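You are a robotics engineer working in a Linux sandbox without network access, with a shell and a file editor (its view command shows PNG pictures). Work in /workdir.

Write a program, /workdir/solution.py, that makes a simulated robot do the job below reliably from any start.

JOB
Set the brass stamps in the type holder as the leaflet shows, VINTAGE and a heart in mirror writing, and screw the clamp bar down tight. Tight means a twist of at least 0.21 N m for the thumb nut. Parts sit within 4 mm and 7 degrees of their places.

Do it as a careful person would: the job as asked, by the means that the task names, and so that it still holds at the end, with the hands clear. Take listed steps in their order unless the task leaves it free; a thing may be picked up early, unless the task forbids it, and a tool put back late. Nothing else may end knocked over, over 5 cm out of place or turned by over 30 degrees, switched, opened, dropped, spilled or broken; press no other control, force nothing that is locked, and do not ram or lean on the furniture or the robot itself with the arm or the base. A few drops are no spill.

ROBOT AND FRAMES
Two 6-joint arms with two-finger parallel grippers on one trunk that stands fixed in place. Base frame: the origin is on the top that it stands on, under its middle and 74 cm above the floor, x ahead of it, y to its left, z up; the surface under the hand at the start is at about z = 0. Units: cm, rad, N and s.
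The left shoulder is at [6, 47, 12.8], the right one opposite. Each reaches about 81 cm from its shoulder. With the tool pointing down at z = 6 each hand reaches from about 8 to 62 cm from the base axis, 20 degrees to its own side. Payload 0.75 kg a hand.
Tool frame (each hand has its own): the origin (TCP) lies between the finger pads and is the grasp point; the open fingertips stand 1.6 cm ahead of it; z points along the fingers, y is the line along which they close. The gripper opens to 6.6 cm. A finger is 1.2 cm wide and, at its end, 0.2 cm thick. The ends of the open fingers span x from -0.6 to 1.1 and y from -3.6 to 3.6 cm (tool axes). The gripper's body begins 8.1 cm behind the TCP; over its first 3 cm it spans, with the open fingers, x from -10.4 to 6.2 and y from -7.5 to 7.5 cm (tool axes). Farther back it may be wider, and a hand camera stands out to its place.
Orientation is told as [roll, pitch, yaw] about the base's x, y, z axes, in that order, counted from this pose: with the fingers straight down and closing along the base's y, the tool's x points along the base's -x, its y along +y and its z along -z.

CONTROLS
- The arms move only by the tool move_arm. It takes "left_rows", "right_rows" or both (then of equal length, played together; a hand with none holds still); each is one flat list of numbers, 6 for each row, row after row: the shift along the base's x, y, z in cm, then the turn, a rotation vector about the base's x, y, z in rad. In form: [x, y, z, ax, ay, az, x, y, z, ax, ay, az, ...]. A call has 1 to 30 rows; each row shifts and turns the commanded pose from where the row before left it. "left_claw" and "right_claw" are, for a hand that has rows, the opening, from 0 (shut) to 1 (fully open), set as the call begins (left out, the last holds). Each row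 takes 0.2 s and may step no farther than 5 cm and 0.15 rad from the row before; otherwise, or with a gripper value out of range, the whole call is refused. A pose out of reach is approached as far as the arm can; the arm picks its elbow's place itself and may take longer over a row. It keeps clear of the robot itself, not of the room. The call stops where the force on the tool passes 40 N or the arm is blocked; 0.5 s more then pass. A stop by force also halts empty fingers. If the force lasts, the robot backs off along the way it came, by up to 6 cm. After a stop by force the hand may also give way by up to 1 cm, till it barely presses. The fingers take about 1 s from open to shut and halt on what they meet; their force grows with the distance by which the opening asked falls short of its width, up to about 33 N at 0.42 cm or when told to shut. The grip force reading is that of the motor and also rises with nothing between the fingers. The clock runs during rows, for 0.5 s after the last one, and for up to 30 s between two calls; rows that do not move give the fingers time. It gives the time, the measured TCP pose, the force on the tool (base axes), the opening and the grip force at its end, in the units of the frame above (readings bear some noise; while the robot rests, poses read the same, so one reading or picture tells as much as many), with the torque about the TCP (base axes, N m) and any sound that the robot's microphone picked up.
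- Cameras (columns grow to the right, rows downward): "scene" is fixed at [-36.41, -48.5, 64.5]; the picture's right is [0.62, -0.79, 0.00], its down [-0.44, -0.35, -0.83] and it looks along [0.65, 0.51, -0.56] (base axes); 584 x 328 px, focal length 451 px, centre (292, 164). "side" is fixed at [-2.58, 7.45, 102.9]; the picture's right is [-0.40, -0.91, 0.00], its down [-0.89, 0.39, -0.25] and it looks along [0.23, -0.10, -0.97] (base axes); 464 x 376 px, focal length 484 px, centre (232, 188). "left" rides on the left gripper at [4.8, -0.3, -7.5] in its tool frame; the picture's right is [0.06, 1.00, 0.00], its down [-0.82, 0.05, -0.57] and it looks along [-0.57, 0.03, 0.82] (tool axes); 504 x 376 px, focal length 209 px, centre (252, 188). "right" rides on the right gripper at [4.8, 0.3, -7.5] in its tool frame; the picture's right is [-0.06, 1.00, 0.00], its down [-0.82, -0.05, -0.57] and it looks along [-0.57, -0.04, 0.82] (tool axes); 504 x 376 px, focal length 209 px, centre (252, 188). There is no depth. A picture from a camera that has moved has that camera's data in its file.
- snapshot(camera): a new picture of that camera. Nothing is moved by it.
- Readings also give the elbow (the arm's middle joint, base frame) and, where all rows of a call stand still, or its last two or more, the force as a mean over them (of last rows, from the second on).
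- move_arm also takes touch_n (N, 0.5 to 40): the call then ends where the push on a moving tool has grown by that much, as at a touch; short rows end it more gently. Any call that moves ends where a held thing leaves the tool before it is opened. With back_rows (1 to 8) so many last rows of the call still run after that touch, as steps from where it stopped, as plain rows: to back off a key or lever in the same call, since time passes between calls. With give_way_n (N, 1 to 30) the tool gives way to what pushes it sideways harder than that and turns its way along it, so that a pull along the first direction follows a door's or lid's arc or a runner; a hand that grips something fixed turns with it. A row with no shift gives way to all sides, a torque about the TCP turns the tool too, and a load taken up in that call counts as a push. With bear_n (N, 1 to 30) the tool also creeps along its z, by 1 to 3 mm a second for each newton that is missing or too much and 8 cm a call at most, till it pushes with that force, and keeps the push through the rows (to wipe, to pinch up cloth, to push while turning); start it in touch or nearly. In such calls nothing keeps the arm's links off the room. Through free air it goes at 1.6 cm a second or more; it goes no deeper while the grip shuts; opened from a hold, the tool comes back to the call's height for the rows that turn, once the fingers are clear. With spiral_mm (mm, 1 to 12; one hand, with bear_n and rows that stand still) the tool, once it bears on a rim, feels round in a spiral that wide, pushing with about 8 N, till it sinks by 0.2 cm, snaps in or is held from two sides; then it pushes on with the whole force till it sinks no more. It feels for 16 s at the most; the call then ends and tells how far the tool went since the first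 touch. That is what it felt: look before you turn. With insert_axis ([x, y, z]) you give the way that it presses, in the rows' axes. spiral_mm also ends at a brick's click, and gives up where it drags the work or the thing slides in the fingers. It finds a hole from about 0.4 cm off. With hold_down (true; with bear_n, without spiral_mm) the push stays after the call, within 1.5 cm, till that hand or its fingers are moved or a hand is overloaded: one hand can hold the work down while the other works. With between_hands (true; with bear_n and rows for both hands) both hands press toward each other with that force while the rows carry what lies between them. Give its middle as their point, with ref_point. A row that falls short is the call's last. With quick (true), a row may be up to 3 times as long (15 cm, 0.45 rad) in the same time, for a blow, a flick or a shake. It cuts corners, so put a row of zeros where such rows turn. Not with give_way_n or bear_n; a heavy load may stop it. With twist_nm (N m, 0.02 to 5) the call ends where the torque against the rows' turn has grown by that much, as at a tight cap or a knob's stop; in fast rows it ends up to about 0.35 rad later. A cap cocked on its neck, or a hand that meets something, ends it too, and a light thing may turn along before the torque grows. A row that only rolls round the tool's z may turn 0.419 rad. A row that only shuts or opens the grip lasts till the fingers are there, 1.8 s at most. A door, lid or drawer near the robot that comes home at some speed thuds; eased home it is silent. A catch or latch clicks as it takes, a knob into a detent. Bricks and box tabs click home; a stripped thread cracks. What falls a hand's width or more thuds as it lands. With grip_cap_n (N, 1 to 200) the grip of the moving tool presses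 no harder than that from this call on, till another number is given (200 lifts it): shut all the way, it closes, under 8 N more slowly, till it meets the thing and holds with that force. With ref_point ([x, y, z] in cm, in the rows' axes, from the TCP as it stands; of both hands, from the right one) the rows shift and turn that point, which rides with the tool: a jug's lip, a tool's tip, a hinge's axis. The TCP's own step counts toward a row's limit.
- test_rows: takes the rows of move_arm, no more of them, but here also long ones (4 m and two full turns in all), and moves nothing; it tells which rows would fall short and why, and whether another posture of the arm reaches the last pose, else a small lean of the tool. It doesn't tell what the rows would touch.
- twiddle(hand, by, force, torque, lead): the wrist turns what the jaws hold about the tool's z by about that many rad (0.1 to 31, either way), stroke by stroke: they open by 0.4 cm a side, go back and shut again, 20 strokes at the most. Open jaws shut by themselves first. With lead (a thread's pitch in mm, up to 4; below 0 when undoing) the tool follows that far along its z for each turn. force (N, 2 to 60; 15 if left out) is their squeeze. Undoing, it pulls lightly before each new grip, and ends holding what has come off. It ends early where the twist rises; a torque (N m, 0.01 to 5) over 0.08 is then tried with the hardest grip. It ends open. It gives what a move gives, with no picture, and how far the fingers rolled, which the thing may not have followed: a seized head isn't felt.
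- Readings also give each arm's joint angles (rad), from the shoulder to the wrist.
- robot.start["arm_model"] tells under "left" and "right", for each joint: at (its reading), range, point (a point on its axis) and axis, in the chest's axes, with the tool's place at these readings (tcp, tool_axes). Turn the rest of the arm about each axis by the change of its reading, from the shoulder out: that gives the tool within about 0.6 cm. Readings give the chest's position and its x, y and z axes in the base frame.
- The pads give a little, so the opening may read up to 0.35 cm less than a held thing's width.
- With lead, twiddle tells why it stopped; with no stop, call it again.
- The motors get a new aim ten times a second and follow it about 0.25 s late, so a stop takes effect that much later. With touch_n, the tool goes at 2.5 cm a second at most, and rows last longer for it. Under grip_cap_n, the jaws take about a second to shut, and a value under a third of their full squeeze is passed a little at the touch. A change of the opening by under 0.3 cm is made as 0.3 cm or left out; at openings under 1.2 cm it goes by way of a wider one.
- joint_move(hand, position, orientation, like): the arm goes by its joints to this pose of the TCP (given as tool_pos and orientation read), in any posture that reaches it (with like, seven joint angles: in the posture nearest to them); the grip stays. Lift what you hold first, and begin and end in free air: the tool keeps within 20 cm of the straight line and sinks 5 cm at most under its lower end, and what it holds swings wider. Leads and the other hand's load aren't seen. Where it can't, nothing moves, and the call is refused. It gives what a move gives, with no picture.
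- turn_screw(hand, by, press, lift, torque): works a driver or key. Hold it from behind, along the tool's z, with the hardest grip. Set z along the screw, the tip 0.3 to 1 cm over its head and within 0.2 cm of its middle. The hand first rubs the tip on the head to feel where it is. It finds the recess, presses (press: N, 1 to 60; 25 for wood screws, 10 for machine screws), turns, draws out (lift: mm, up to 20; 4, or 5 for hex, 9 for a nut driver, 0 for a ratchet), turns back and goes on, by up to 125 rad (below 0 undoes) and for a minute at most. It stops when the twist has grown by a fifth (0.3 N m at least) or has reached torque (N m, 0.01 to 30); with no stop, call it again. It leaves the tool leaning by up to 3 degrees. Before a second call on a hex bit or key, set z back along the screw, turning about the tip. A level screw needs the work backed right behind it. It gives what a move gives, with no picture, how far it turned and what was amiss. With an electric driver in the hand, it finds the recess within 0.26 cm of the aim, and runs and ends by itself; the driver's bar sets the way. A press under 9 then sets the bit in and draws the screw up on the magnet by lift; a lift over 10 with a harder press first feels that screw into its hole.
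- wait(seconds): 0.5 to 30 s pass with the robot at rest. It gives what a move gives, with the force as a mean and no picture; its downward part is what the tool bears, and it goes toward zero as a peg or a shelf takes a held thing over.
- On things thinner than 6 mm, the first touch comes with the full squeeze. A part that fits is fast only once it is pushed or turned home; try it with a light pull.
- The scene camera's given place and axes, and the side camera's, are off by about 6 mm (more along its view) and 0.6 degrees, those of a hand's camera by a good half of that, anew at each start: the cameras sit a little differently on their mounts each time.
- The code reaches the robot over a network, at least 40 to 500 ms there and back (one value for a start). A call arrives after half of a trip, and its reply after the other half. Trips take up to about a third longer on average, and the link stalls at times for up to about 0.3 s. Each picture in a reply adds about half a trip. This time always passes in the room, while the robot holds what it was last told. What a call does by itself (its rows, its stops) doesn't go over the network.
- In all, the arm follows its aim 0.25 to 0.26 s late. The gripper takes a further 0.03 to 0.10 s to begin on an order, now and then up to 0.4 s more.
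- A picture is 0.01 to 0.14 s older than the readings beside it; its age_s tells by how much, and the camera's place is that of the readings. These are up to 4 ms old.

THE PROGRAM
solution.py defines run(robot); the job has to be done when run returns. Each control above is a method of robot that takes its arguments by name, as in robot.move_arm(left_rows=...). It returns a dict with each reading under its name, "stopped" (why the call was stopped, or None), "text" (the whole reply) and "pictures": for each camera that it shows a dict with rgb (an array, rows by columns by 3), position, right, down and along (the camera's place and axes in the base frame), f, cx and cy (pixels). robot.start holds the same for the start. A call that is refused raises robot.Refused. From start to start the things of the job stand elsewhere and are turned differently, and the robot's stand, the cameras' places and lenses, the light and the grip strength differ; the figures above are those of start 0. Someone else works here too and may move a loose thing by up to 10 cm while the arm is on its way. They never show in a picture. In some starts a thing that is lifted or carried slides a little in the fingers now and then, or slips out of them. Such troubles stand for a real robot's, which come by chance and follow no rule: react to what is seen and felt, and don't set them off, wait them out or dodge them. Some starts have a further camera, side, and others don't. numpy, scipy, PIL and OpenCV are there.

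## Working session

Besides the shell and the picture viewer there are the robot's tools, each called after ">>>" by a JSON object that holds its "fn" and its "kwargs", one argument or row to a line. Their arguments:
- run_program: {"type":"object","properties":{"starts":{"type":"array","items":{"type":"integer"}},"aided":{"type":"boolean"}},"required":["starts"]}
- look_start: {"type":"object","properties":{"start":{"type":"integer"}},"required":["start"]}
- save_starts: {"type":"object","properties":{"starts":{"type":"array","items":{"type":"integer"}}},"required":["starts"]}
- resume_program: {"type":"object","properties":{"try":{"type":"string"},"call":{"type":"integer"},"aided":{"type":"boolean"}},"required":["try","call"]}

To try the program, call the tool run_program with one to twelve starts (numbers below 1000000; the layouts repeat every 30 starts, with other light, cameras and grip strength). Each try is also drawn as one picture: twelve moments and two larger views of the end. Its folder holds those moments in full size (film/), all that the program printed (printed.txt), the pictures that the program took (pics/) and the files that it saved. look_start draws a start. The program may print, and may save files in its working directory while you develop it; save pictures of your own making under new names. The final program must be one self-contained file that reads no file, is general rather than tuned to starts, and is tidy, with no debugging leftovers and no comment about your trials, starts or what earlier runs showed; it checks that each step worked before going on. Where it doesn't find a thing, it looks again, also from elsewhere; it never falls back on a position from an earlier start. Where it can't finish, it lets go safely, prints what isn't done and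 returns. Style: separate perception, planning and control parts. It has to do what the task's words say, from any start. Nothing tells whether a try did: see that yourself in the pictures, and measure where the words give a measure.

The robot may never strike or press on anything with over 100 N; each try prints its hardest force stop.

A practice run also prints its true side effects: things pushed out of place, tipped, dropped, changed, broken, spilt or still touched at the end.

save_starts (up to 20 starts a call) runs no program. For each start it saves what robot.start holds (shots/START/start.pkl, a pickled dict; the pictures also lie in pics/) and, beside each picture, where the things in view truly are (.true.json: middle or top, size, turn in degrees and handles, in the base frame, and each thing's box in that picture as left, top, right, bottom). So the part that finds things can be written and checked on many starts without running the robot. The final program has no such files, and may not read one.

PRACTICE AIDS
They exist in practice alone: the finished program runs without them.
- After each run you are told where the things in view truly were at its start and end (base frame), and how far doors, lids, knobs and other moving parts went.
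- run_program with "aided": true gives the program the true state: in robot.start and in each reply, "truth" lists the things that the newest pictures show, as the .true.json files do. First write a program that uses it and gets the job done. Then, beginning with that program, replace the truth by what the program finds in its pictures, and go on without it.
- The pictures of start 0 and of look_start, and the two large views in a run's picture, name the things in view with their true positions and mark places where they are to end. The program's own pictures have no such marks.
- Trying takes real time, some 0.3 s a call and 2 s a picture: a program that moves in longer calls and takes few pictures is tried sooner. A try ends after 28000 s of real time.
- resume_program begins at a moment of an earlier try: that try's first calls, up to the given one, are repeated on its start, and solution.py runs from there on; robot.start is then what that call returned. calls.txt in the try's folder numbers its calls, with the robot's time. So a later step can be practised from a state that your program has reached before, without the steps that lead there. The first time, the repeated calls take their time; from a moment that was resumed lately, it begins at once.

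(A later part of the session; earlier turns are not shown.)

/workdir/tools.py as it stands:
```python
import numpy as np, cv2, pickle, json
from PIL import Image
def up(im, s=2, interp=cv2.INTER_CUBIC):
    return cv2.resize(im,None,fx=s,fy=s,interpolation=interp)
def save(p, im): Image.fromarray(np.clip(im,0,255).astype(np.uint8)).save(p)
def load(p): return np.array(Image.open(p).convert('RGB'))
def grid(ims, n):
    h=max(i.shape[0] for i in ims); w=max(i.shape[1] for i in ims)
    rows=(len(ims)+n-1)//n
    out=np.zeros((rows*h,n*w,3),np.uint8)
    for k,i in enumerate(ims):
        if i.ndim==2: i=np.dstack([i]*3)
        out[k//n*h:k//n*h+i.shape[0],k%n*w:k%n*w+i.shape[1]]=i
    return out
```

View /workdir/tmp/sc0.png

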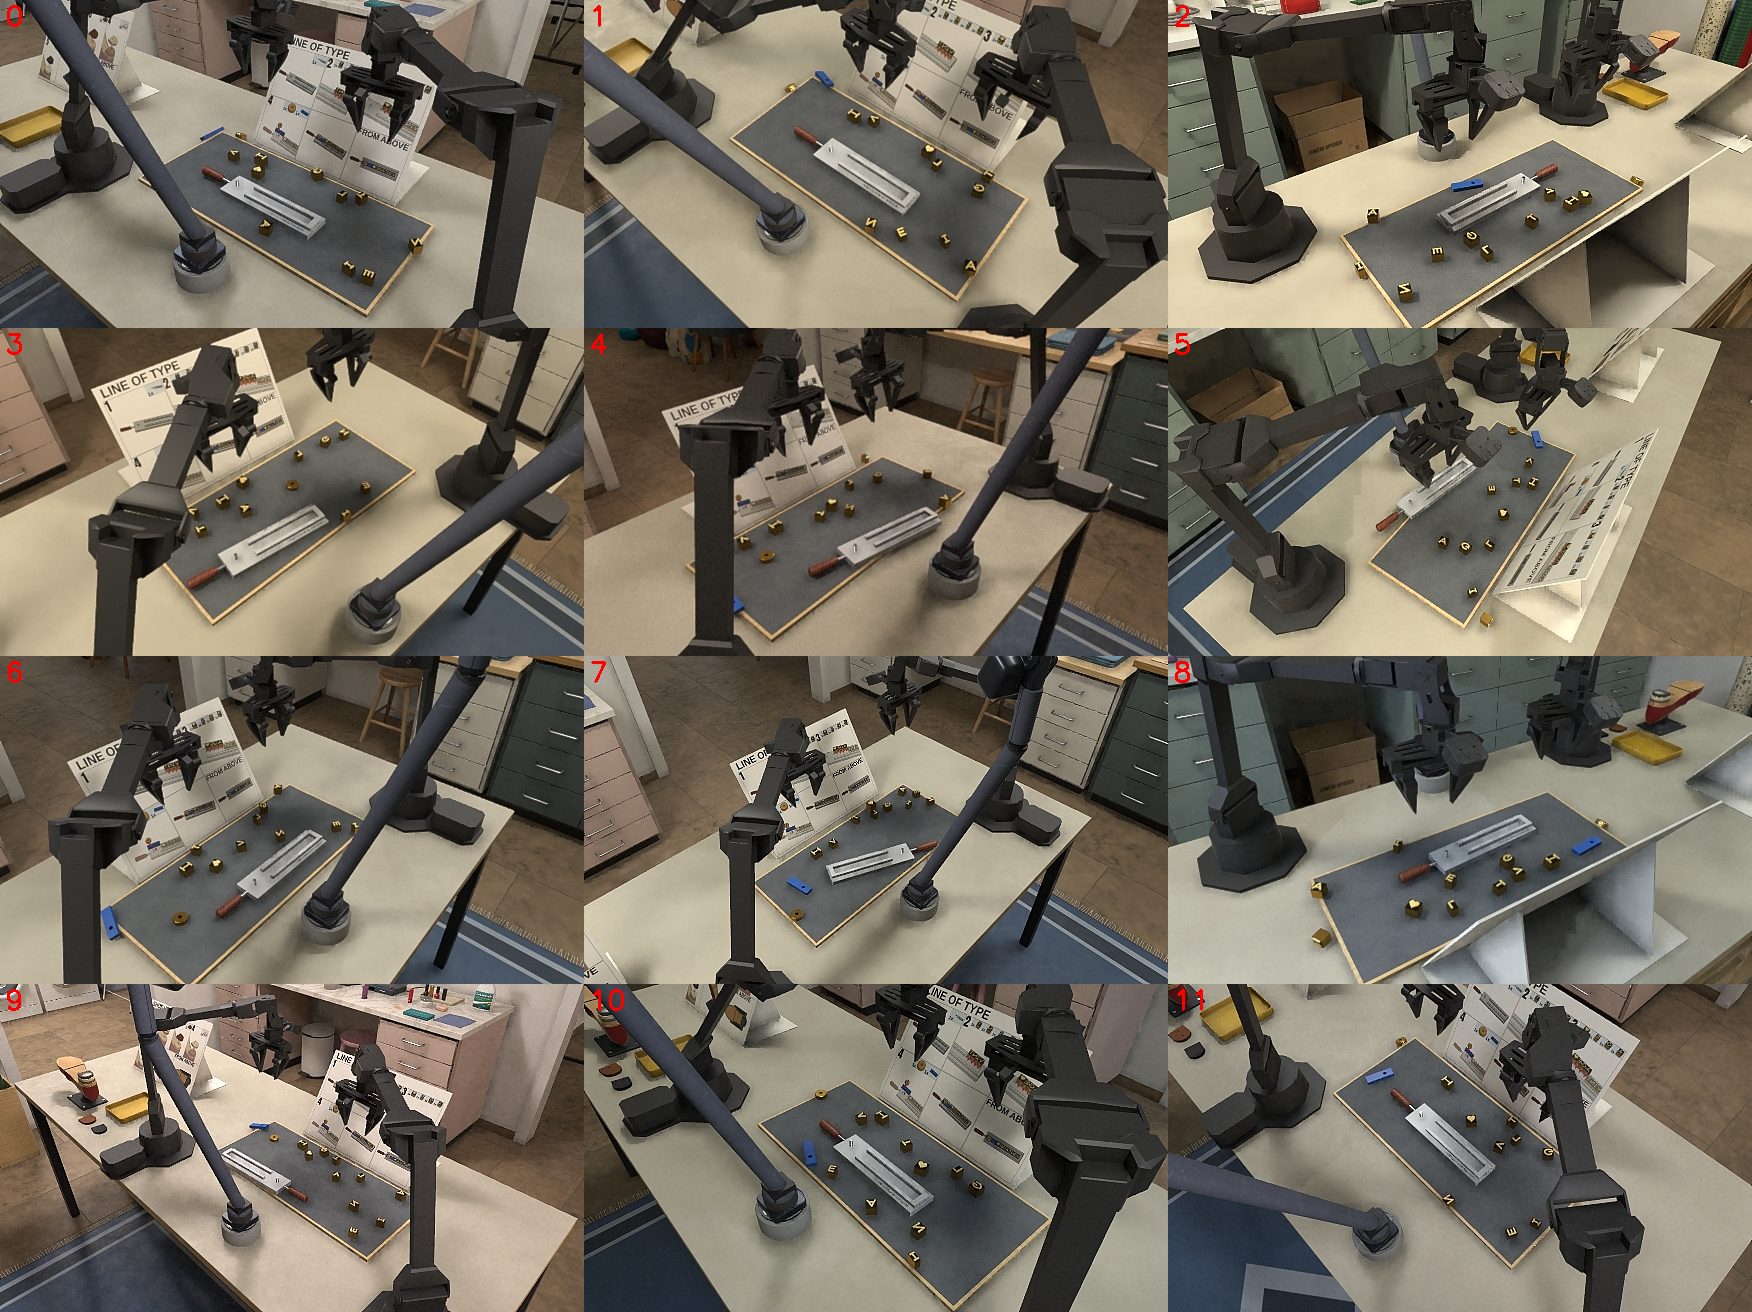

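View /workdir/tmp/sc1.png

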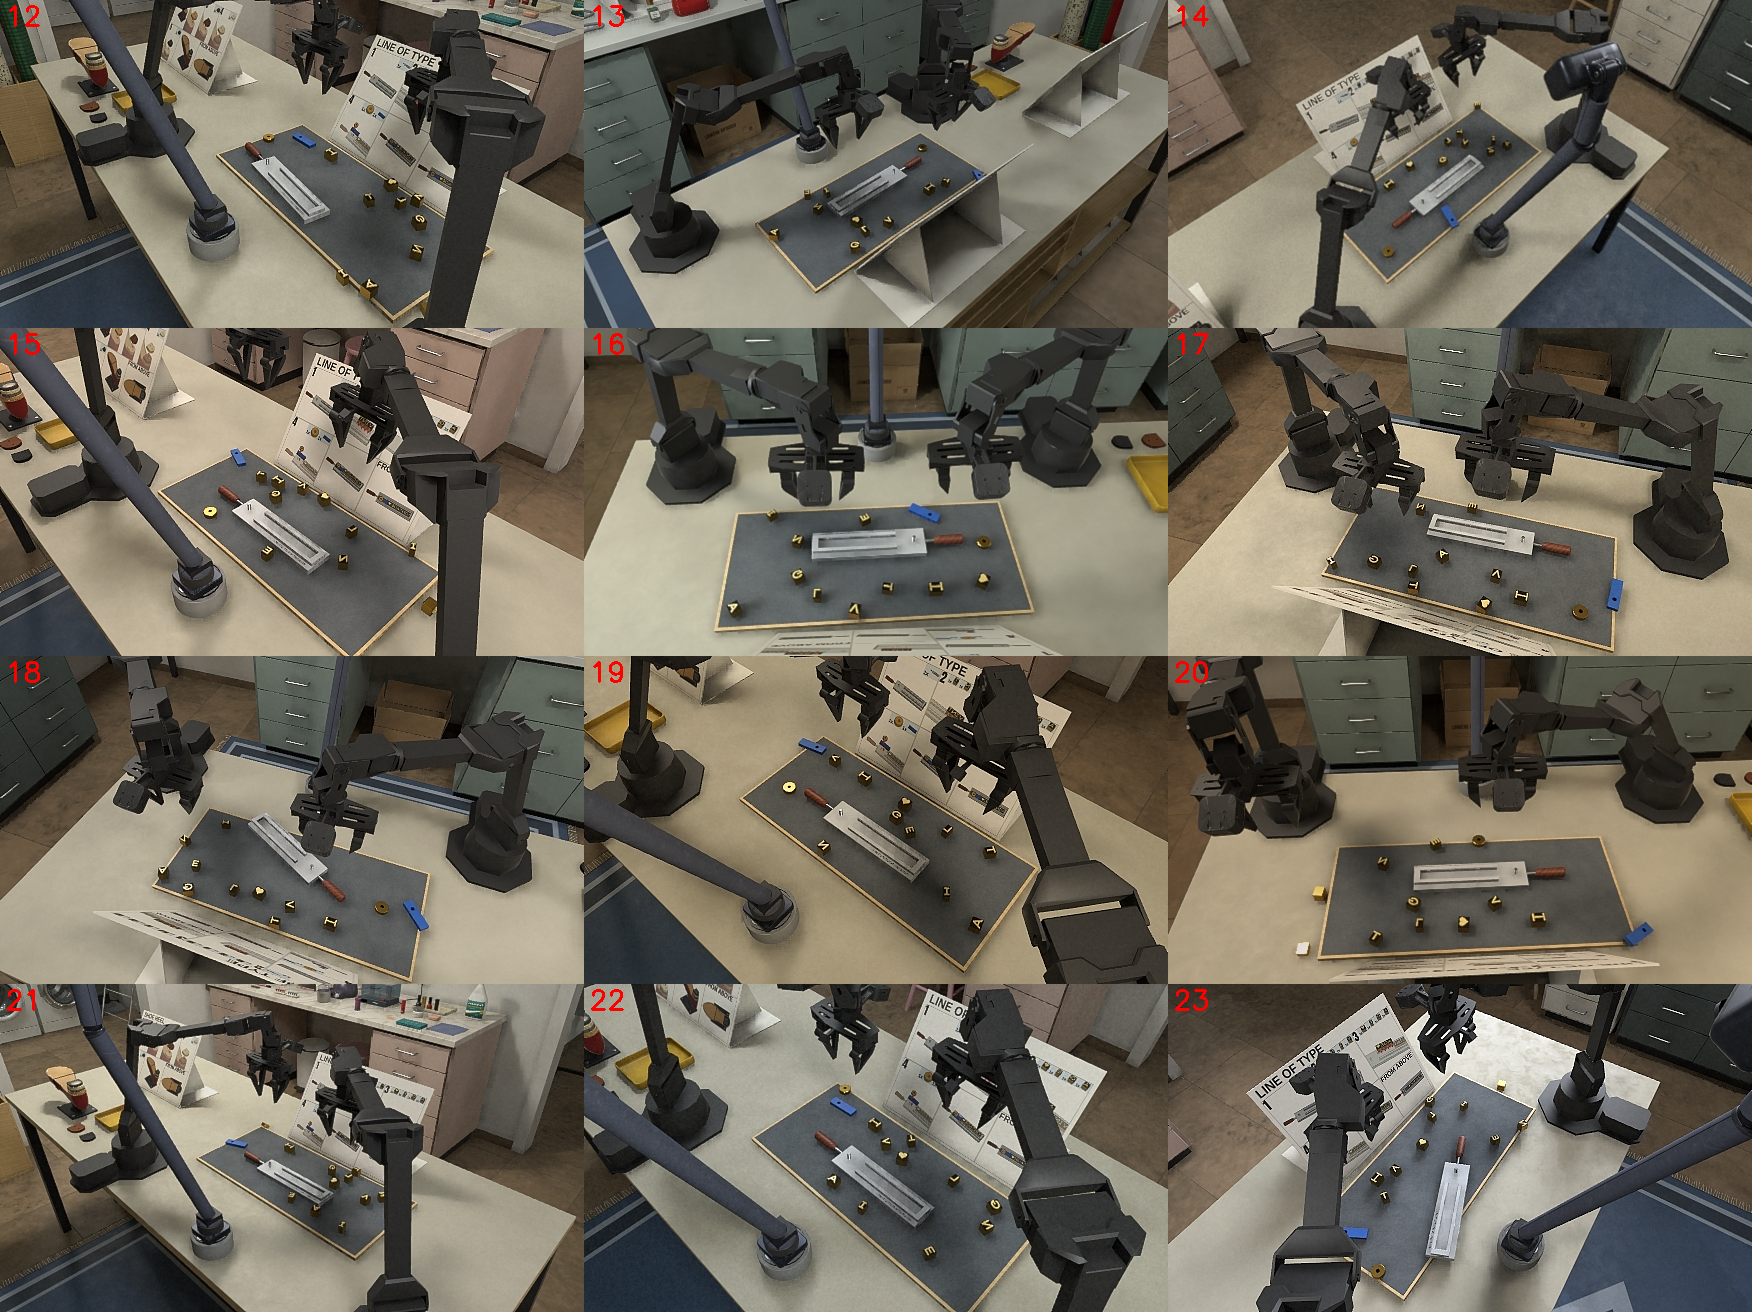

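```bash
cd /workdir; python3 -c "
import json
for s in range(30):
    D={}
    for c in ['scene','side','left','right']:
        for t in json.load(open(f'shots/{s}/pics/000_{c}.true.json'))['things']:
            D[t['name']+str(t['centre'])]=t
    T=list(D.values())
    b=[t for t in T if t['name']=='type board'][0]['centre']
    print(s,len(T),'board',b)
    for t in T:
        if 'stamp' in t['name'] and (t['tilt']!=0 or abs(t['centre'][2]-2.3)>0.11): print('    ',{k:v for k,v in t.items() if k!='box'})
"
```

```text
0 15 board [24.0, 2.0, 0.6]
1 15 board [23.1, -3.0, 0.6]
2 15 board [29.0, -3.0, 0.6]
     {'name': 'letter i stamp', 'centre': [25.8, -34.7, 1.2], 'size': [1.2, 2.2, 2.3], 'yaw': -95.0, 'tilt': 0, 'foot_top_z': [0.0, 2.3]}
3 15 board [33.0, -7.7, 0.6]
4 15 board [29.0, 2.0, 0.6]
     {'name': 'letter i stamp', 'centre': [45.5, -24.2, 1.1], 'size': [1.2, 2.2, 2.3], 'yaw': 81.0, 'tilt': 90, 'foot_top_z': [0.0, 2.2]}
5 15 board [29.0, -3.0, 0.6]
     {'name': 'letter n stamp', 'centre': [46.0, -30.0, 1.1], 'size': [1.8, 2.2, 2.3], 'yaw': -93.0, 'tilt': 90, 'foot_top_z': [0.0, 2.2]}
6 15 board [24.0, -3.0, 0.6]
7 15 board [23.4, -4.0, 0.6]
8 15 board [34.0, -8.0, 0.6]
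     {'name': 'letter n stamp', 'centre': [35.5, -41.3, 0.9], 'size': [1.8, 2.2, 2.3], 'yaw': 136.0, 'tilt': 90, 'foot_top_z': [0.0, 1.9]}
9 15 board [29.0, 2.0, 0.6]
10 15 board [24.0, -3.0, 0.6]
11 15 board [29.0, 7.0, 0.6]
     {'name': 'letter a stamp', 'centre': [45.0, -20.7, 1.1], 'size': [2.2, 2.2, 2.3], 'yaw': 69.0, 'tilt': 90, 'foot_top_z': [0.0, 2.2]}
12 15 board [29.0, -3.0, 0.6]
     {'name': 'letter i stamp', 'centre': [14.2, -22.3, 1.2], 'size': [1.2, 2.2, 2.3], 'yaw': 177.0, 'tilt': 0, 'foot_top_z': [0.0, 2.3]}
     {'name': 'letter e stamp', 'centre': [21.5, -36.0, 0.8], 'size': [1.6, 2.2, 2.3], 'yaw': 169.0, 'tilt': 90, 'foot_top_z': [0.0, 1.6]}
13 15 board [29.0, 2.0, 0.6]
14 15 board [24.0, -3.0, 0.6]
15 15 board [24.0, 2.0, 0.6]
     {'name': 'letter a stamp', 'centre': [29.0, -31.7, 1.1], 'size': [2.2, 2.2, 2.3], 'yaw': 164.0, 'tilt': 90, 'foot_top_z': [0.0, 2.2]}
16 15 board [34.0, -3.0, 0.6]
17 15 board [24.0, 2.0, 0.6]
18 15 board [31.2, 2.7, 0.6]
19 15 board [29.0, -3.0, 0.6]
20 15 board [34.0, -3.0, 0.6]
     {'name': 'letter i stamp', 'centre': [45.7, -37.1, 0.6], 'size': [1.2, 2.2, 2.3], 'yaw': 177.0, 'tilt': 90, 'foot_top_z': [0.0, 1.2]}
     {'name': 'letter a stamp', 'centre': [33.2, -35.9, 1.1], 'size': [2.2, 2.2, 2.3], 'yaw': -66.0, 'tilt': 90, 'foot_top_z': [0.0, 2.2]}
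21 15 board [33.6, 3.1, 0.6]
22 15 board [27.2, -1.7, 0.6]
23 15 board [29.0, -8.0, 0.6]
     {'name': 'letter a stamp', 'centre': [27.7, -41.6, 1.1], 'size': [2.2, 2.2, 2.3], 'yaw': 12.0, 'tilt': 90, 'foot_top_z': [0.0, 2.2]}
24 15 board [29.0, 2.0, 0.6]
25 15 board [34.0, 7.0, 0.6]
26 15 board [24.0, -3.0, 0.6]
     {'name': 'letter e stamp', 'centre': [38.9, -31.2, 1.2], 'size': [1.6, 2.2, 2.3], 'yaw': -176.0, 'tilt': 0, 'foot_top_z': [0.0, 2.3]}
27 15 board [29.0, 2.0, 0.6]
28 16 board [24.0, -3.0, 0.6]
29 15 board [29.0, 2.0, 0.6]
```

```bash
cd /workdir; cat > solution.py <<'EOF'
import numpy as np, pickle, os, sys, time
from scipy.spatial.transform import Rotation as Rot
R0=np.diag([-1.,1.,-1.])
def Rof(rpy): return Rot.from_euler('xyz',rpy).as_matrix()@R0
LOG=[]
class Arm:
    def __init__(s,robot,h):
        s.r=robot; s.h=h; s.last=robot.start
        s.p=np.array(robot.start[h+'_tool_pos']); s.R=Rof(robot.start[h+'_orientation'])
    def go(s,p,rpy,claw=None,step=3.0,**kw):
        R=Rof(rpy); p=np.array(p,float)
        d=p-s.p; w=Rot.from_matrix(R@s.R.T).as_rotvec()
        n=int(max(1,np.ceil(np.linalg.norm(d)/step),np.ceil(np.linalg.norm(w)/0.14)))
        rows=list(np.r_[d/n,w/n])*n
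        a={s.h+'_rows':[float(x) for x in rows]}
        if claw is not None: a[s.h+'_claw']=claw
        t=time.time()
        r=s.r.move_arm(**a,**kw); s.p=p; s.R=R; s.last=r
        print(s.h,'cmd',p,np.round(rpy,3),'got',r[s.h+'_tool_pos'],r[s.h+'_orientation'],'F',r[s.h+'_wrist_force'],r['stopped'],r['clock'],list(r['pictures']),round(time.time()-t,2))
        LOG.append(r)
        return r
    def snap(s):
        t=time.time()
        r=s.r.snapshot(camera=s.h); LOG.append(r); print('snap',list(r),round(time.time()-t,2)); return r
def run(robot):
    print(os.getcwd(), sys.version, dir(robot))
    L=Arm(robot,'left'); Rr=Arm(robot,'right')
    r=L.go([25,30,25],[0,0,0]); print(r['text']); print({k:v for k,v in r.items() if k not in('text','pictures')})
    for y in (12,0,-12):
        for z in (20,10):
            x=33 if z>15 else 30
            r=Rr.go([x,y,z],[0,-0.9,0]); 
            if 'right' not in r['pictures']: Rr.snap()
    for p,o in [([21,-3,12],[0,0,0]),([21,3,8],[0,0,0]),([21,10,8],[0,0,0]),([24,3,10],[0,0.5,0]),([21,0,7],[0,0,1.57]),([21,10,7],[0,0,1.57]),([21,0,7],[0,0,0]),([21,-2,7],[0,0,-1.57]),([16,-23,7],[0,0,0]),([14.6,-3,6],[0,0,0])]:
        r=Rr.go(p,o)
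        if 'right' not in r['pictures']: Rr.snap()
    Rr.go([25,-20,20],[0,0,0])
    for p,o in [([35,33,8],[0,0,0]),([35,32,6],[0,0,-1.2]),([37,27,7],[0,0,0]),([28,11,7],[0,0,0])]:
        r=L.go(p,o)
        if 'left' not in r['pictures']: L.snap()
    pickle.dump(LOG,open('log.pkl','wb'))
EOF
```

```text
(no output)
```

>>> {"fn": "run_program", "kwargs": {
  "starts": [0],
  "aided": true
}}

```text
start 0: the program ran to its end; ended at 62 s after 42 calls; force stops 0; side effects: none; picture: runs/003_start0/film.png
truly, at the start (base frame, cm): type holder middle [21.0, 5.5, 2.6], turned -90.0 degrees; letter v stamp middle [29.6, 20.5, 2.3], turned -176.0 degrees; letter i stamp middle [15.6, -21.8, 2.3], turned -9.0 degrees; letter n stamp middle [28.6, -28.8, 2.3], turned 141.0 degrees; letter t stamp middle [34.6, -13.2, 2.3], turned 75.0 degrees; letter a stamp middle [14.6, -3.0, 2.3], turned -165.0 degrees; letter g stamp middle [36.0, -0.4, 2.3], turned -28.0 degrees; letter e stamp middle [16.0, -25.6, 2.3], turned 12.0 degrees; heart stamp middle [28.0, 11.0, 2.3], turned 102.0 degrees; blue clamp bar middle [35.1, 34.0, 1.1], turned 177.0 degrees; thumb nut middle [39.0, 26.9, 1.2], turned -171.0 degrees; letter l stamp middle [32.5, -9.5, 2.3], turned -94.0 degrees; letter h stamp middle [32.5, 14.0, 2.3], turned -90.0 degrees; leaflet middle [48.5, 2.0, 13.3], turned -90.0 degrees; type board middle [24.0, 2.0, 0.6], turned -90.0 degrees
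truly, at the end (base frame, cm): type holder middle [21.0, 5.5, 2.6], turned -90.0 degrees; letter v stamp middle [29.6, 20.5, 2.3], turned -176.0 degrees; letter i stamp middle [15.6, -21.8, 2.3], turned -9.0 degrees; letter n stamp middle [28.6, -28.8, 2.3], turned 141.0 degrees; letter t stamp middle [34.6, -13.2, 2.3], turned 75.0 degrees; letter a stamp middle [14.6, -3.0, 2.3], turned -165.0 degrees; letter g stamp middle [36.0, -0.4, 2.3], turned -28.0 degrees; letter e stamp middle [16.0, -25.6, 2.3], turned 12.0 degrees; heart stamp middle [28.0, 11.0, 2.3], turned 102.0 degrees; blue clamp bar middle [35.1, 34.0, 1.1], turned 177.0 degrees; thumb nut middle [39.0, 26.9, 1.2], turned -171.0 degrees; letter h stamp middle [32.5, 14.0, 2.3], turned -90.0 degrees; type board middle [24.0, 2.0, 0.6], turned -90.0 degrees; leaflet middle [48.5, 2.0, 13.3], turned -90.0 degrees; letter l stamp middle [32.5, -9.5, 2.3], turned -94.0 degrees
ictures'] 0.77
right cmd [21.  3.  8.] [0 0 0] got [20.92, -1.75, 8.32] [-0.014, 0.127, 0.002] F [-1.5, -5.3, 0.6] None 21.6 [] 1.08
snap ['stopped', 'text', 'taken', 'truth', 'pictures'] 0.59
right cmd [21. 10.  8.] [0 0 0] got [20.87, 5.29, 8.04] [-0.012, 0.128, 0.002] F [-1.6, -6.7, -1.1] None 23.6 [] 1.09
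snap ['stopped', 'text', 'taken', 'truth', 'pictures'] 0.56
right cmd [24.  3. 10.] [0.  0.5 0. ] got [23.85, -1.06, 9.31] [-0.028, 0.626, -0.032] F [3.3, 5.7, -0.8] None 25.9 [] 1.18
snap ['stopped', 'text', 'taken', 'truth', 'pictures'] 0.67
right cmd [21.  0.  7.] [0.   0.   1.57] got [20.97, -4.28, 6.66] [0.024, 0.155, 1.559] F [1.9, 4.9, -0.7] None 29.7 [] 2.38
snap ['stopped', 'text', 'taken', 'truth', 'pictures'] 0.57
right cmd [21. 10.  7.] [0.   0.   1.57] got [20.91, 5.55, 7.02] [0.019, 0.147, 1.571] F [-2.2, -8.2, -0.9] None 32.0 [] 1.27
snap ['stopped', 'text', 'taken', 'truth', 'pictures'] 0.68
right cmd [21.  0.  7.] [0 0 0] got [20.48, -4.0, 6.75] [-0.019, 0.129, 0.014] F [1.6, 4.9, -0.1] None 35.8 [] 2.45
snap ['stopped', 'text', 'taken', 'truth', 'pictures'] 0.59
right cmd [21. -2.  7.] [ 0.    0.   -1.57] got [20.92, -6.31, 6.82] [-0.002, 0.091, -1.567] F [1.7, 4.9, -1.3] None 39.7 [] 2.15
snap ['stopped', 'text', 'taken', 'truth', 'pictures'] 0.67
right cmd [ 16. -23.   7.] [0 0 0] got [15.61, -26.89, 7.82] [0.003, 0.131, -0.002] F [-0.1, 3.0, -0.3] None 43.5 [] 2.22
snap ['stopped', 'text', 'taken', 'truth', 'pictures'] 0.55
right cmd [14.6 -3.   6. ] [0 0 0] got [14.36, -7.71, 6.29] [-0.009, 0.126, -0.002] F [-0.9, -4.1, 0.2] None 46.4 [] 1.61
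snap ['stopped', 'text', 'taken', 'truth', 'pictures'] 0.69
right cmd [ 25. -20.  20.] [0 0 0] got [24.52, -23.93, 20.18] [-0.014, 0.143, -0.003] F [-0.5, 0.5, -1.8] None 49.7 [] 1.77
left cmd [35. 33.  8.] [0 0 0] got [34.86, 32.97, 8.73] [-0.012, -0.005, 0.005] F [0.1, -0.7, 0.1] None 51.9 [] 1.47
snap ['stopped', 'text', 'taken', 'truth', 'pictures'] 0.63
left cmd [35. 32.  6.] [ 0.   0.  -1.2] got [34.84, 32.39, 6.61] [-0.026, -0.005, -1.189] F [0.1, 0.8, 1.1] None 55.4 [] 1.95
snap ['stopped', 'text', 'taken', 'truth', 'pictures'] 0.58
left cmd [37. 27.  7.] [0 0 0] got [36.59, 27.48, 7.34] [-0.012, 0.003, -0.002] F [-2.9, 2.3, -0.2] None 58.6 [] 1.79
snap ['stopped', 'text', 'taken', 'truth', 'pictures'] 0.61
left cmd [28. 11.  7.] [0 0 0] got [27.75, 11.52, 7.21] [-0.005, -0.002, -0.004] F [-2.9, 4.1, -0.7] None 61.5 [] 1.47
snap ['stopped', 'text', 'taken', 'truth', 'pictures'] 0.51
```

```bash
cd /workdir; ls -R runs | head -80; cat runs/003_start0/printed.txt | cut -c1-1500 | head -70; cat runs/003_start0/calls.txt | head -20
```

```text
runs:
003_start0

runs/003_start0:
calls.txt
film
film.png
log.pkl
pics
printed.txt
solution.py

runs/003_start0/film:
00_0s.png
01_7s.png
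02_12s.png
03_20s.png
04_26s.png
05_32s.png
06_32s.png
07_40s.png
08_46s.png
09_52s.png
10_59s.png
11_62s.png

runs/003_start0/pics:
000_left.json
000_left.png
000_right.json
000_right.png
000_scene.json
000_scene.png
000_side.json
000_side.png
003_right.json
003_right.png
006_right.json
006_right.png
008_right.json
008_right.png
010_right.json
010_right.png
013_right.json
013_right.png
015_right.json
015_right.png
018_right.json
018_right.png
020_right.json
020_right.png
022_right.json
022_right.png
025_right.json
025_right.png
027_right.json
027_right.png
030_right.json
030_right.png
032_right.json
032_right.png
035_right.json
035_right.png
037_right.json
037_right.png
040_right.json
040_right.png
044_left.json
044_left.png
046_left.json
046_left.png
049_left.json
049_left.png
051_left.json
051_left.png
/workdir/runs/003_start0 3.13.15 (main, Aug  5 2026, 12:25:43) [GCC 15.3.0] ['Refused', '__class__', '__copy__', '__deepcopy__', '__delattr__', '__dict__', '__dir__', '__doc__', '__eq__', '__firstlineno__', '__format__', '__ge__', '__getattr__', '__getattribute__', '__getstate__', '__gt__', '__hash__', '__init__', '__init_subclass__', '__le__', '__lt__', '__module__', '__ne__', '__new__', '__reduce__', '__reduce_ex__', '__repr__', '__setattr__', '__sizeof__', '__static_attributes__', '__str__', '__subclasshook__', '__weakref__', '_answer', '_n', 'start']
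left cmd [25. 30. 25.] [0 0 0] got [25.15, 29.83, 25.39] [-0.004, 0.0, 0.007] F [0.7, -2.6, 1.1] None 1.9 [] 1.31
clock: 1.9
left_tool_pos: [25.15, 29.83, 25.39]
left_orientation: [-0.004, 0.0, 0.007]
left_wrist_force: [0.7, -2.6, 1.1]
left_torque: [0.02, 0.0, 0.08]
left_width: 6.6
left_grasp_force: 0.1
left_joint angles: [0.728, -0.335, 0.0, 1.829, 0.003, 1.646, 0.733]
left_elbow: [2.8, 49.8, 43.09]
right_tool_pos: [31.69, -15.39, 22.27]
right_orientation: [-0.015, 0.014, 0.005]
right_wrist_force: [0.9, 1.3, 0.3]
right_torque: [-0.05, 0.03, -0.02]
right_width: 6.6
right_grasp_force: 0.0
right_joint angles: [0.888, 0.178, 0.0, 1.36, 0.0, 1.625, 0.881]
right_elbow: [13.11, -38.31, 41.29]
left joints allow a turn about the tool's z of: [3.665, -2.269]
chest position: [-0.01, -0.01, 12.8]
chest axes: [[1.0, 0.0, 0.0], [0.0, 1.0, 0.0], [0.0, 0.0, 1.0]]
{'stopped': None, 'clock': 1.9, 'left_tool_pos': [25.15, 29.83, 25.39], 'left_orientation': [-0.004, 0.0, 0.007], 'left_wrist_force': [0.7, -2.6, 1.1], 'left_torque': [0.02, 0.0, 0.08], 'left_width': 6.6, 'left_grasp_force': 0.1, 'left_joint angles': [0.728, -0.335, 0.0, 1.829, 0.003, 1.646, 0.733], 'left_elbow': [2.8, 49.8, 43.09], 'right_tool_pos': [31.69, -15.39, 22.27], 'right_orientation': [-0.015, 0.014, 0.005], 'right_wrist_force': [0.9, 1.3, 0.3], 'right_torque': [-0.05, 0.03, -0.02], 'right_width': 6.6, 'right_grasp_force': 0.0, 'right_joint angles': [0.888, 0.178, 0.0, 1.36, 0.0, 1.625, 0.881], 'right_elbow': [13.11, -38.31, 41.29], "left joints allow a turn about the tool's z of": [3.665, -2.269], 'chest position': [-0.01, -0.01, 12.8], 'chest axes': [[1.0, 0.0, 0.0], [0.0, 1.0, 0.0], [0.0, 0.0, 1.0]], 'truth': [{'name': 'type holder', 'centre': [21.0, 5.5, 2.6], 'size': [32.8, 6.4, 3.0], 'yaw': -90.0, 'tilt': 0, 'foot_top_z':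 [1.1, 4.2]}, {'name': 'letter v stamp', 'centre': [29.6, 20.5, 2.3], 'size': [2.0, 2.2, 2.3], 'yaw': -176.0, 'tilt': 0, 'foot_top_z': [1.1, 3.4]}, {'name': 'letter i stamp', 'centre': [15.6, -21.8, 2.3], 'size': [1.2, 2.2, 2.3], 'yaw': -9.0, 'tilt': 0, 'foot_top_z': [1.1, 3.4]}, {'name': 'letter n stamp', 'centre': [28.6, -28.8, 2.3], 'size': [1.8, 2.2, 2.3], 'yaw': 141.0, 'tilt': 0, 'foot_top_z': [1.1, 3.4]}, {'name': 'letter t stamp', 'centre': [34.6, -13.2, 2.3], 'size': [1.7, 2.2, 2.3], 'yaw': 75.0, 'tilt': 0, 'foot_top_z': [1.1, 3.4]}, {
right cmd [33. 12. 20.] [ 0.  -0.9  0. ] got [32.83, 8.0, 19.88] [-0.022, -0.766, 0.026] F [-0.3, -3.6, 0.1] None 4.6 [] 1.73
snap ['stopped', 'text', 'taken', 'truth', 'pictures'] 0.76
right cmd [30. 12. 10.] [ 0.  -0.9  0. ] got [30.04, 7.62, 8.79] [-0.047, -0.764, 0.04] F [1.7, 8.8, -0.6] None 7.0 [] 1.37
snap ['stopped', 'text', 'taken', 'truth', 'pictures'] 0.73
right cmd [33.  0. 20.] [ 0.  -0.9  0. ] got [32.75, -3.77, 19.5] [-0.03, -0.77, 0.031] F [1.4, 4.4, -0.4] None 9.6 [] 1.59
snap ['stopped', 'text', 'taken', 'truth', 'pictures'] 0.58
right cmd [30.  0. 10.] [ 0.  -0.9  0. ] got [29.88, -4.17, 10.64] [-0.004, -0.772, 0.009] F [0.5, 0.6, 1.0] None 11.8 [] 1.26
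snap ['stopped', 'text', 'taken', 'truth', 'pictures'] 0.62
right cmd [ 33. -12.  20.] [ 0.  -0.9  0. ] got [32.69, -15.91, 20.08] [-0.012, -0.77, 0.021] F [1.4, 3.5, 0.2] None 14.5 [] 1.65
snap ['stopped', 'text', 'taken', 'truth', 'pictures'] 0.65
right cmd [ 30. -12.  10.] [ 0.  -0.9  0. ] got [29.89, -16.19, 10.9] [0.003, -0.773, 0.002] F [-0.5, 0.0, 1.9] None 16.7 [] 1.21
snap ['stopped', 'text', 'taken', 'truth', 'pictures'] 0.62
right cmd [21. -3. 12.] [0 0 0] got [20.44, -7.34, 12.42] [-0.012, 0.122, 0.002] F [-2.5, -3.6, -0.7] None 19.6 [] 1.62
snap ['stopped', 'text', 'taken', 'truth', 'pictures'] 0.77
right cmd [21.  3.  8.] [0 0 0] got [20.92, -1.75, 8.32] [-0.014, 0.127, 0.002] F [-1.5, -5.3, 0.6] None 21.6 [] 1.08
snap ['stopped', 'text', 'taken', 'truth', 'pictures'] 0.59
right cmd [21. 10.  8.] [0 0 0] got [20.87, 5.29, 8.04] [-0.012, 0.128, 0.002] F [-1.6, -6.7, -1.1] None 23.6 [] 1.09
snap ['stopped', 'text', 'taken', 'truth', 'pictures'] 0.56
right cmd [24.  3. 10.] [0.  0.5 0. ] got [23.85, -1.06, 9.31] [-0.028, 0.626, -0.032] F [3.3, 5.7, -0.8] None 25.9 [] 1.18
snap ['stopped', 'text', 'taken', 'truth', 'pictures'] 0.67
right cmd [21.  0.  7.] [0.   0.   1.57] got [20.97, -4.28, 6.66] [0.024, 0.155, 1.559] F [1.9, 4.9, -0.7] None 29.7 [] 2.38
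snap ['stopped', 'text', 'taken', 'truth', 'pictures'] 0.57
right cmd [21. 10.  7.] [0.   0.   1.57] got [20.91, 5.55, 7.02] [0.019, 0.147, 1.571] F [-2.2, -8.2, -0.9] None 32.0 [] 1.27
snap ['stopped', 'text', 'taken', 'truth', 'pictures'] 0.68
right cmd [21.  0.  7.] [0 0 0] got [20.48, -4.0, 6.75] [-0.019, 0.129, 0.014] F [1.6, 4.9, -0.1] None 35.8 [] 2.45
snap ['stopped', 'text', 'taken', 'truth', 'pictures'] 0.59
right cmd [21. -2.  7.] [ 0.    0.   -1.57] got [20.92, -6.31, 6.82] [-0.002, 0.091, -1.567] F [1.7, 4.9, -1.3] None 39.7 [] 2.15
snap ['stopped', 'text', 'taken', 'truth', 'pictures'] 0.67
right cmd [ 16. -23.   7.] [0 0 0] got [15.61, -26.89, 7.82] [0.003, 0.131, -0.002] F [-0.1, 3.0, -0.3] None 43.5 [] 2.22
snap ['stopped', 'text', 'taken', 'truth', 'pictures'] 0.55
right cmd [14.6 -3.   6. ] [0 0 0] got [14.36, -7.71, 6.29] [-0.009, 0.126, -0.002] F [-0.9, -4.1, 0.2] None 46.4 [] 1.61
snap ['stopped', 'text', 'taken', 'truth', 'pictures'] 0.69
right cmd [ 25. -20.  20.] [0 0 0] got [24.52, -23.93, 20.18] [-0.014, 0.143, -0.003] F [-0.5, 0.5, -1.8] None 49.7 [] 1.77
left cmd [35. 33.  8.] [0 0 0] got [34.86, 32.97, 8.73] [-0.012, -0.005, 0.005] F [0.1, -0.7, 0.1] None 51.9 [] 1.47
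snap ['stopped', 'text', 'taken', 'truth', 'pictures'] 0.63
left cmd [35. 32.  6.] [ 0.   0.  -1.2] got [34.84, 32.39, 6.61] [-0.026, -0.005, -1.189] F [0.1, 0.8, 1.1] None 55.4 [] 1.95
snap ['stopped', 'text', 'taken', 'truth', 'pictures'] 0.58
left cmd [37. 27.  7.] [0 0 0] got [36.59, 27.48, 7.34] [-0.012, 0.003, -0.002] F [-2.9, 2.3, -0.2] None 58.6 [] 1.79
snap ['stopped', 'text', 'taken', 'truth', 'pictures'] 0.61
left cmd [28. 11.  7.] [0 0 0] got [27.75, 11.52, 7.21] [-0.005, -0.002, -0.004] F [-2.9, 4.1, -0.7] None 61.5 [] 1.47
snap ['stopped', 'text', 'taken', 'truth', 'pictures'] 0.51
1 1.9 s move_arm
2 4.6 s move_arm
3 5.0 s snapshot
4 7.0 s move_arm
5 7.3 s snapshot
6 9.6 s move_arm
7 10.0 s snapshot
8 11.8 s move_arm
9 12.2 s snapshot
10 14.5 s move_arm
11 14.8 s snapshot
12 16.7 s move_arm
13 17.1 s snapshot
14 19.6 s move_arm
15 19.9 s snapshot
16 21.6 s move_arm
17 22.0 s snapshot
18 23.6 s move_arm
19 24.0 s snapshot
20 25.9 s move_arm
```

```bash
cd /workdir; python3 -c "
from tools import *
import pickle
L=pickle.load(open('runs/003_start0/log.pkl','rb'))
print(L[1]['text'])
print(L[2]['text'], L[2]['taken'])
ims=[r['pictures'][c]['rgb'] for r in L for c in r['pictures']]
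print(len(ims))
save('tmp/a.png',grid([up(i[::-1,::-1].copy(),1.5) for i in ims[:6]],2))
save('tmp/b.png',grid([up(i[::-1,::-1].copy(),1.5) for i in ims[6:12]],2))
save('tmp/c.png',grid([up(i[::-1,::-1].copy(),1.5) for i in ims[12:20]],2))
"
```

```text
clock: 4.6
left_tool_pos: [25.08, 29.89, 25.36]
left_orientation: [-0.005, 0.002, 0.005]
left_wrist_force: [2.6, -0.9, 2.1]
left_torque: [0.03, 0.02, 0.09]
left_width: 6.6
left_grasp_force: 0.1
left_joint angles: [0.728, -0.337, 0.0, 1.833, 0.005, 1.644, 0.733]
left_elbow: [2.81, 49.91, 43.1]
right_tool_pos: [32.83, 8.0, 19.88]
right_orientation: [-0.022, -0.766, 0.026]
right_wrist_force: [-0.3, -3.6, 0.1]
right_torque: [0.07, 0.02, -0.01]
right_width: 6.6
right_grasp_force: 0.0
right_joint angles: [1.339, 0.972, 0.0, 0.278, -0.744, 1.651, 1.164]
right_elbow: [12.49, -19.61, 24.8]
right hand out of reach, approached as far as the arm can: row 9 (row 9: the arm is stretched; short by 1.3 cm and 0.035 rad)
right joints allow a turn about the tool's z of: [1.92, -4.189]
chest position: [-0.01, -0.01, 12.8]
chest axes: [[1.0, 0.0, 0.0], [0.0, 1.0, 0.0], [0.0, 0.0, 1.0]]
taken 
20
```

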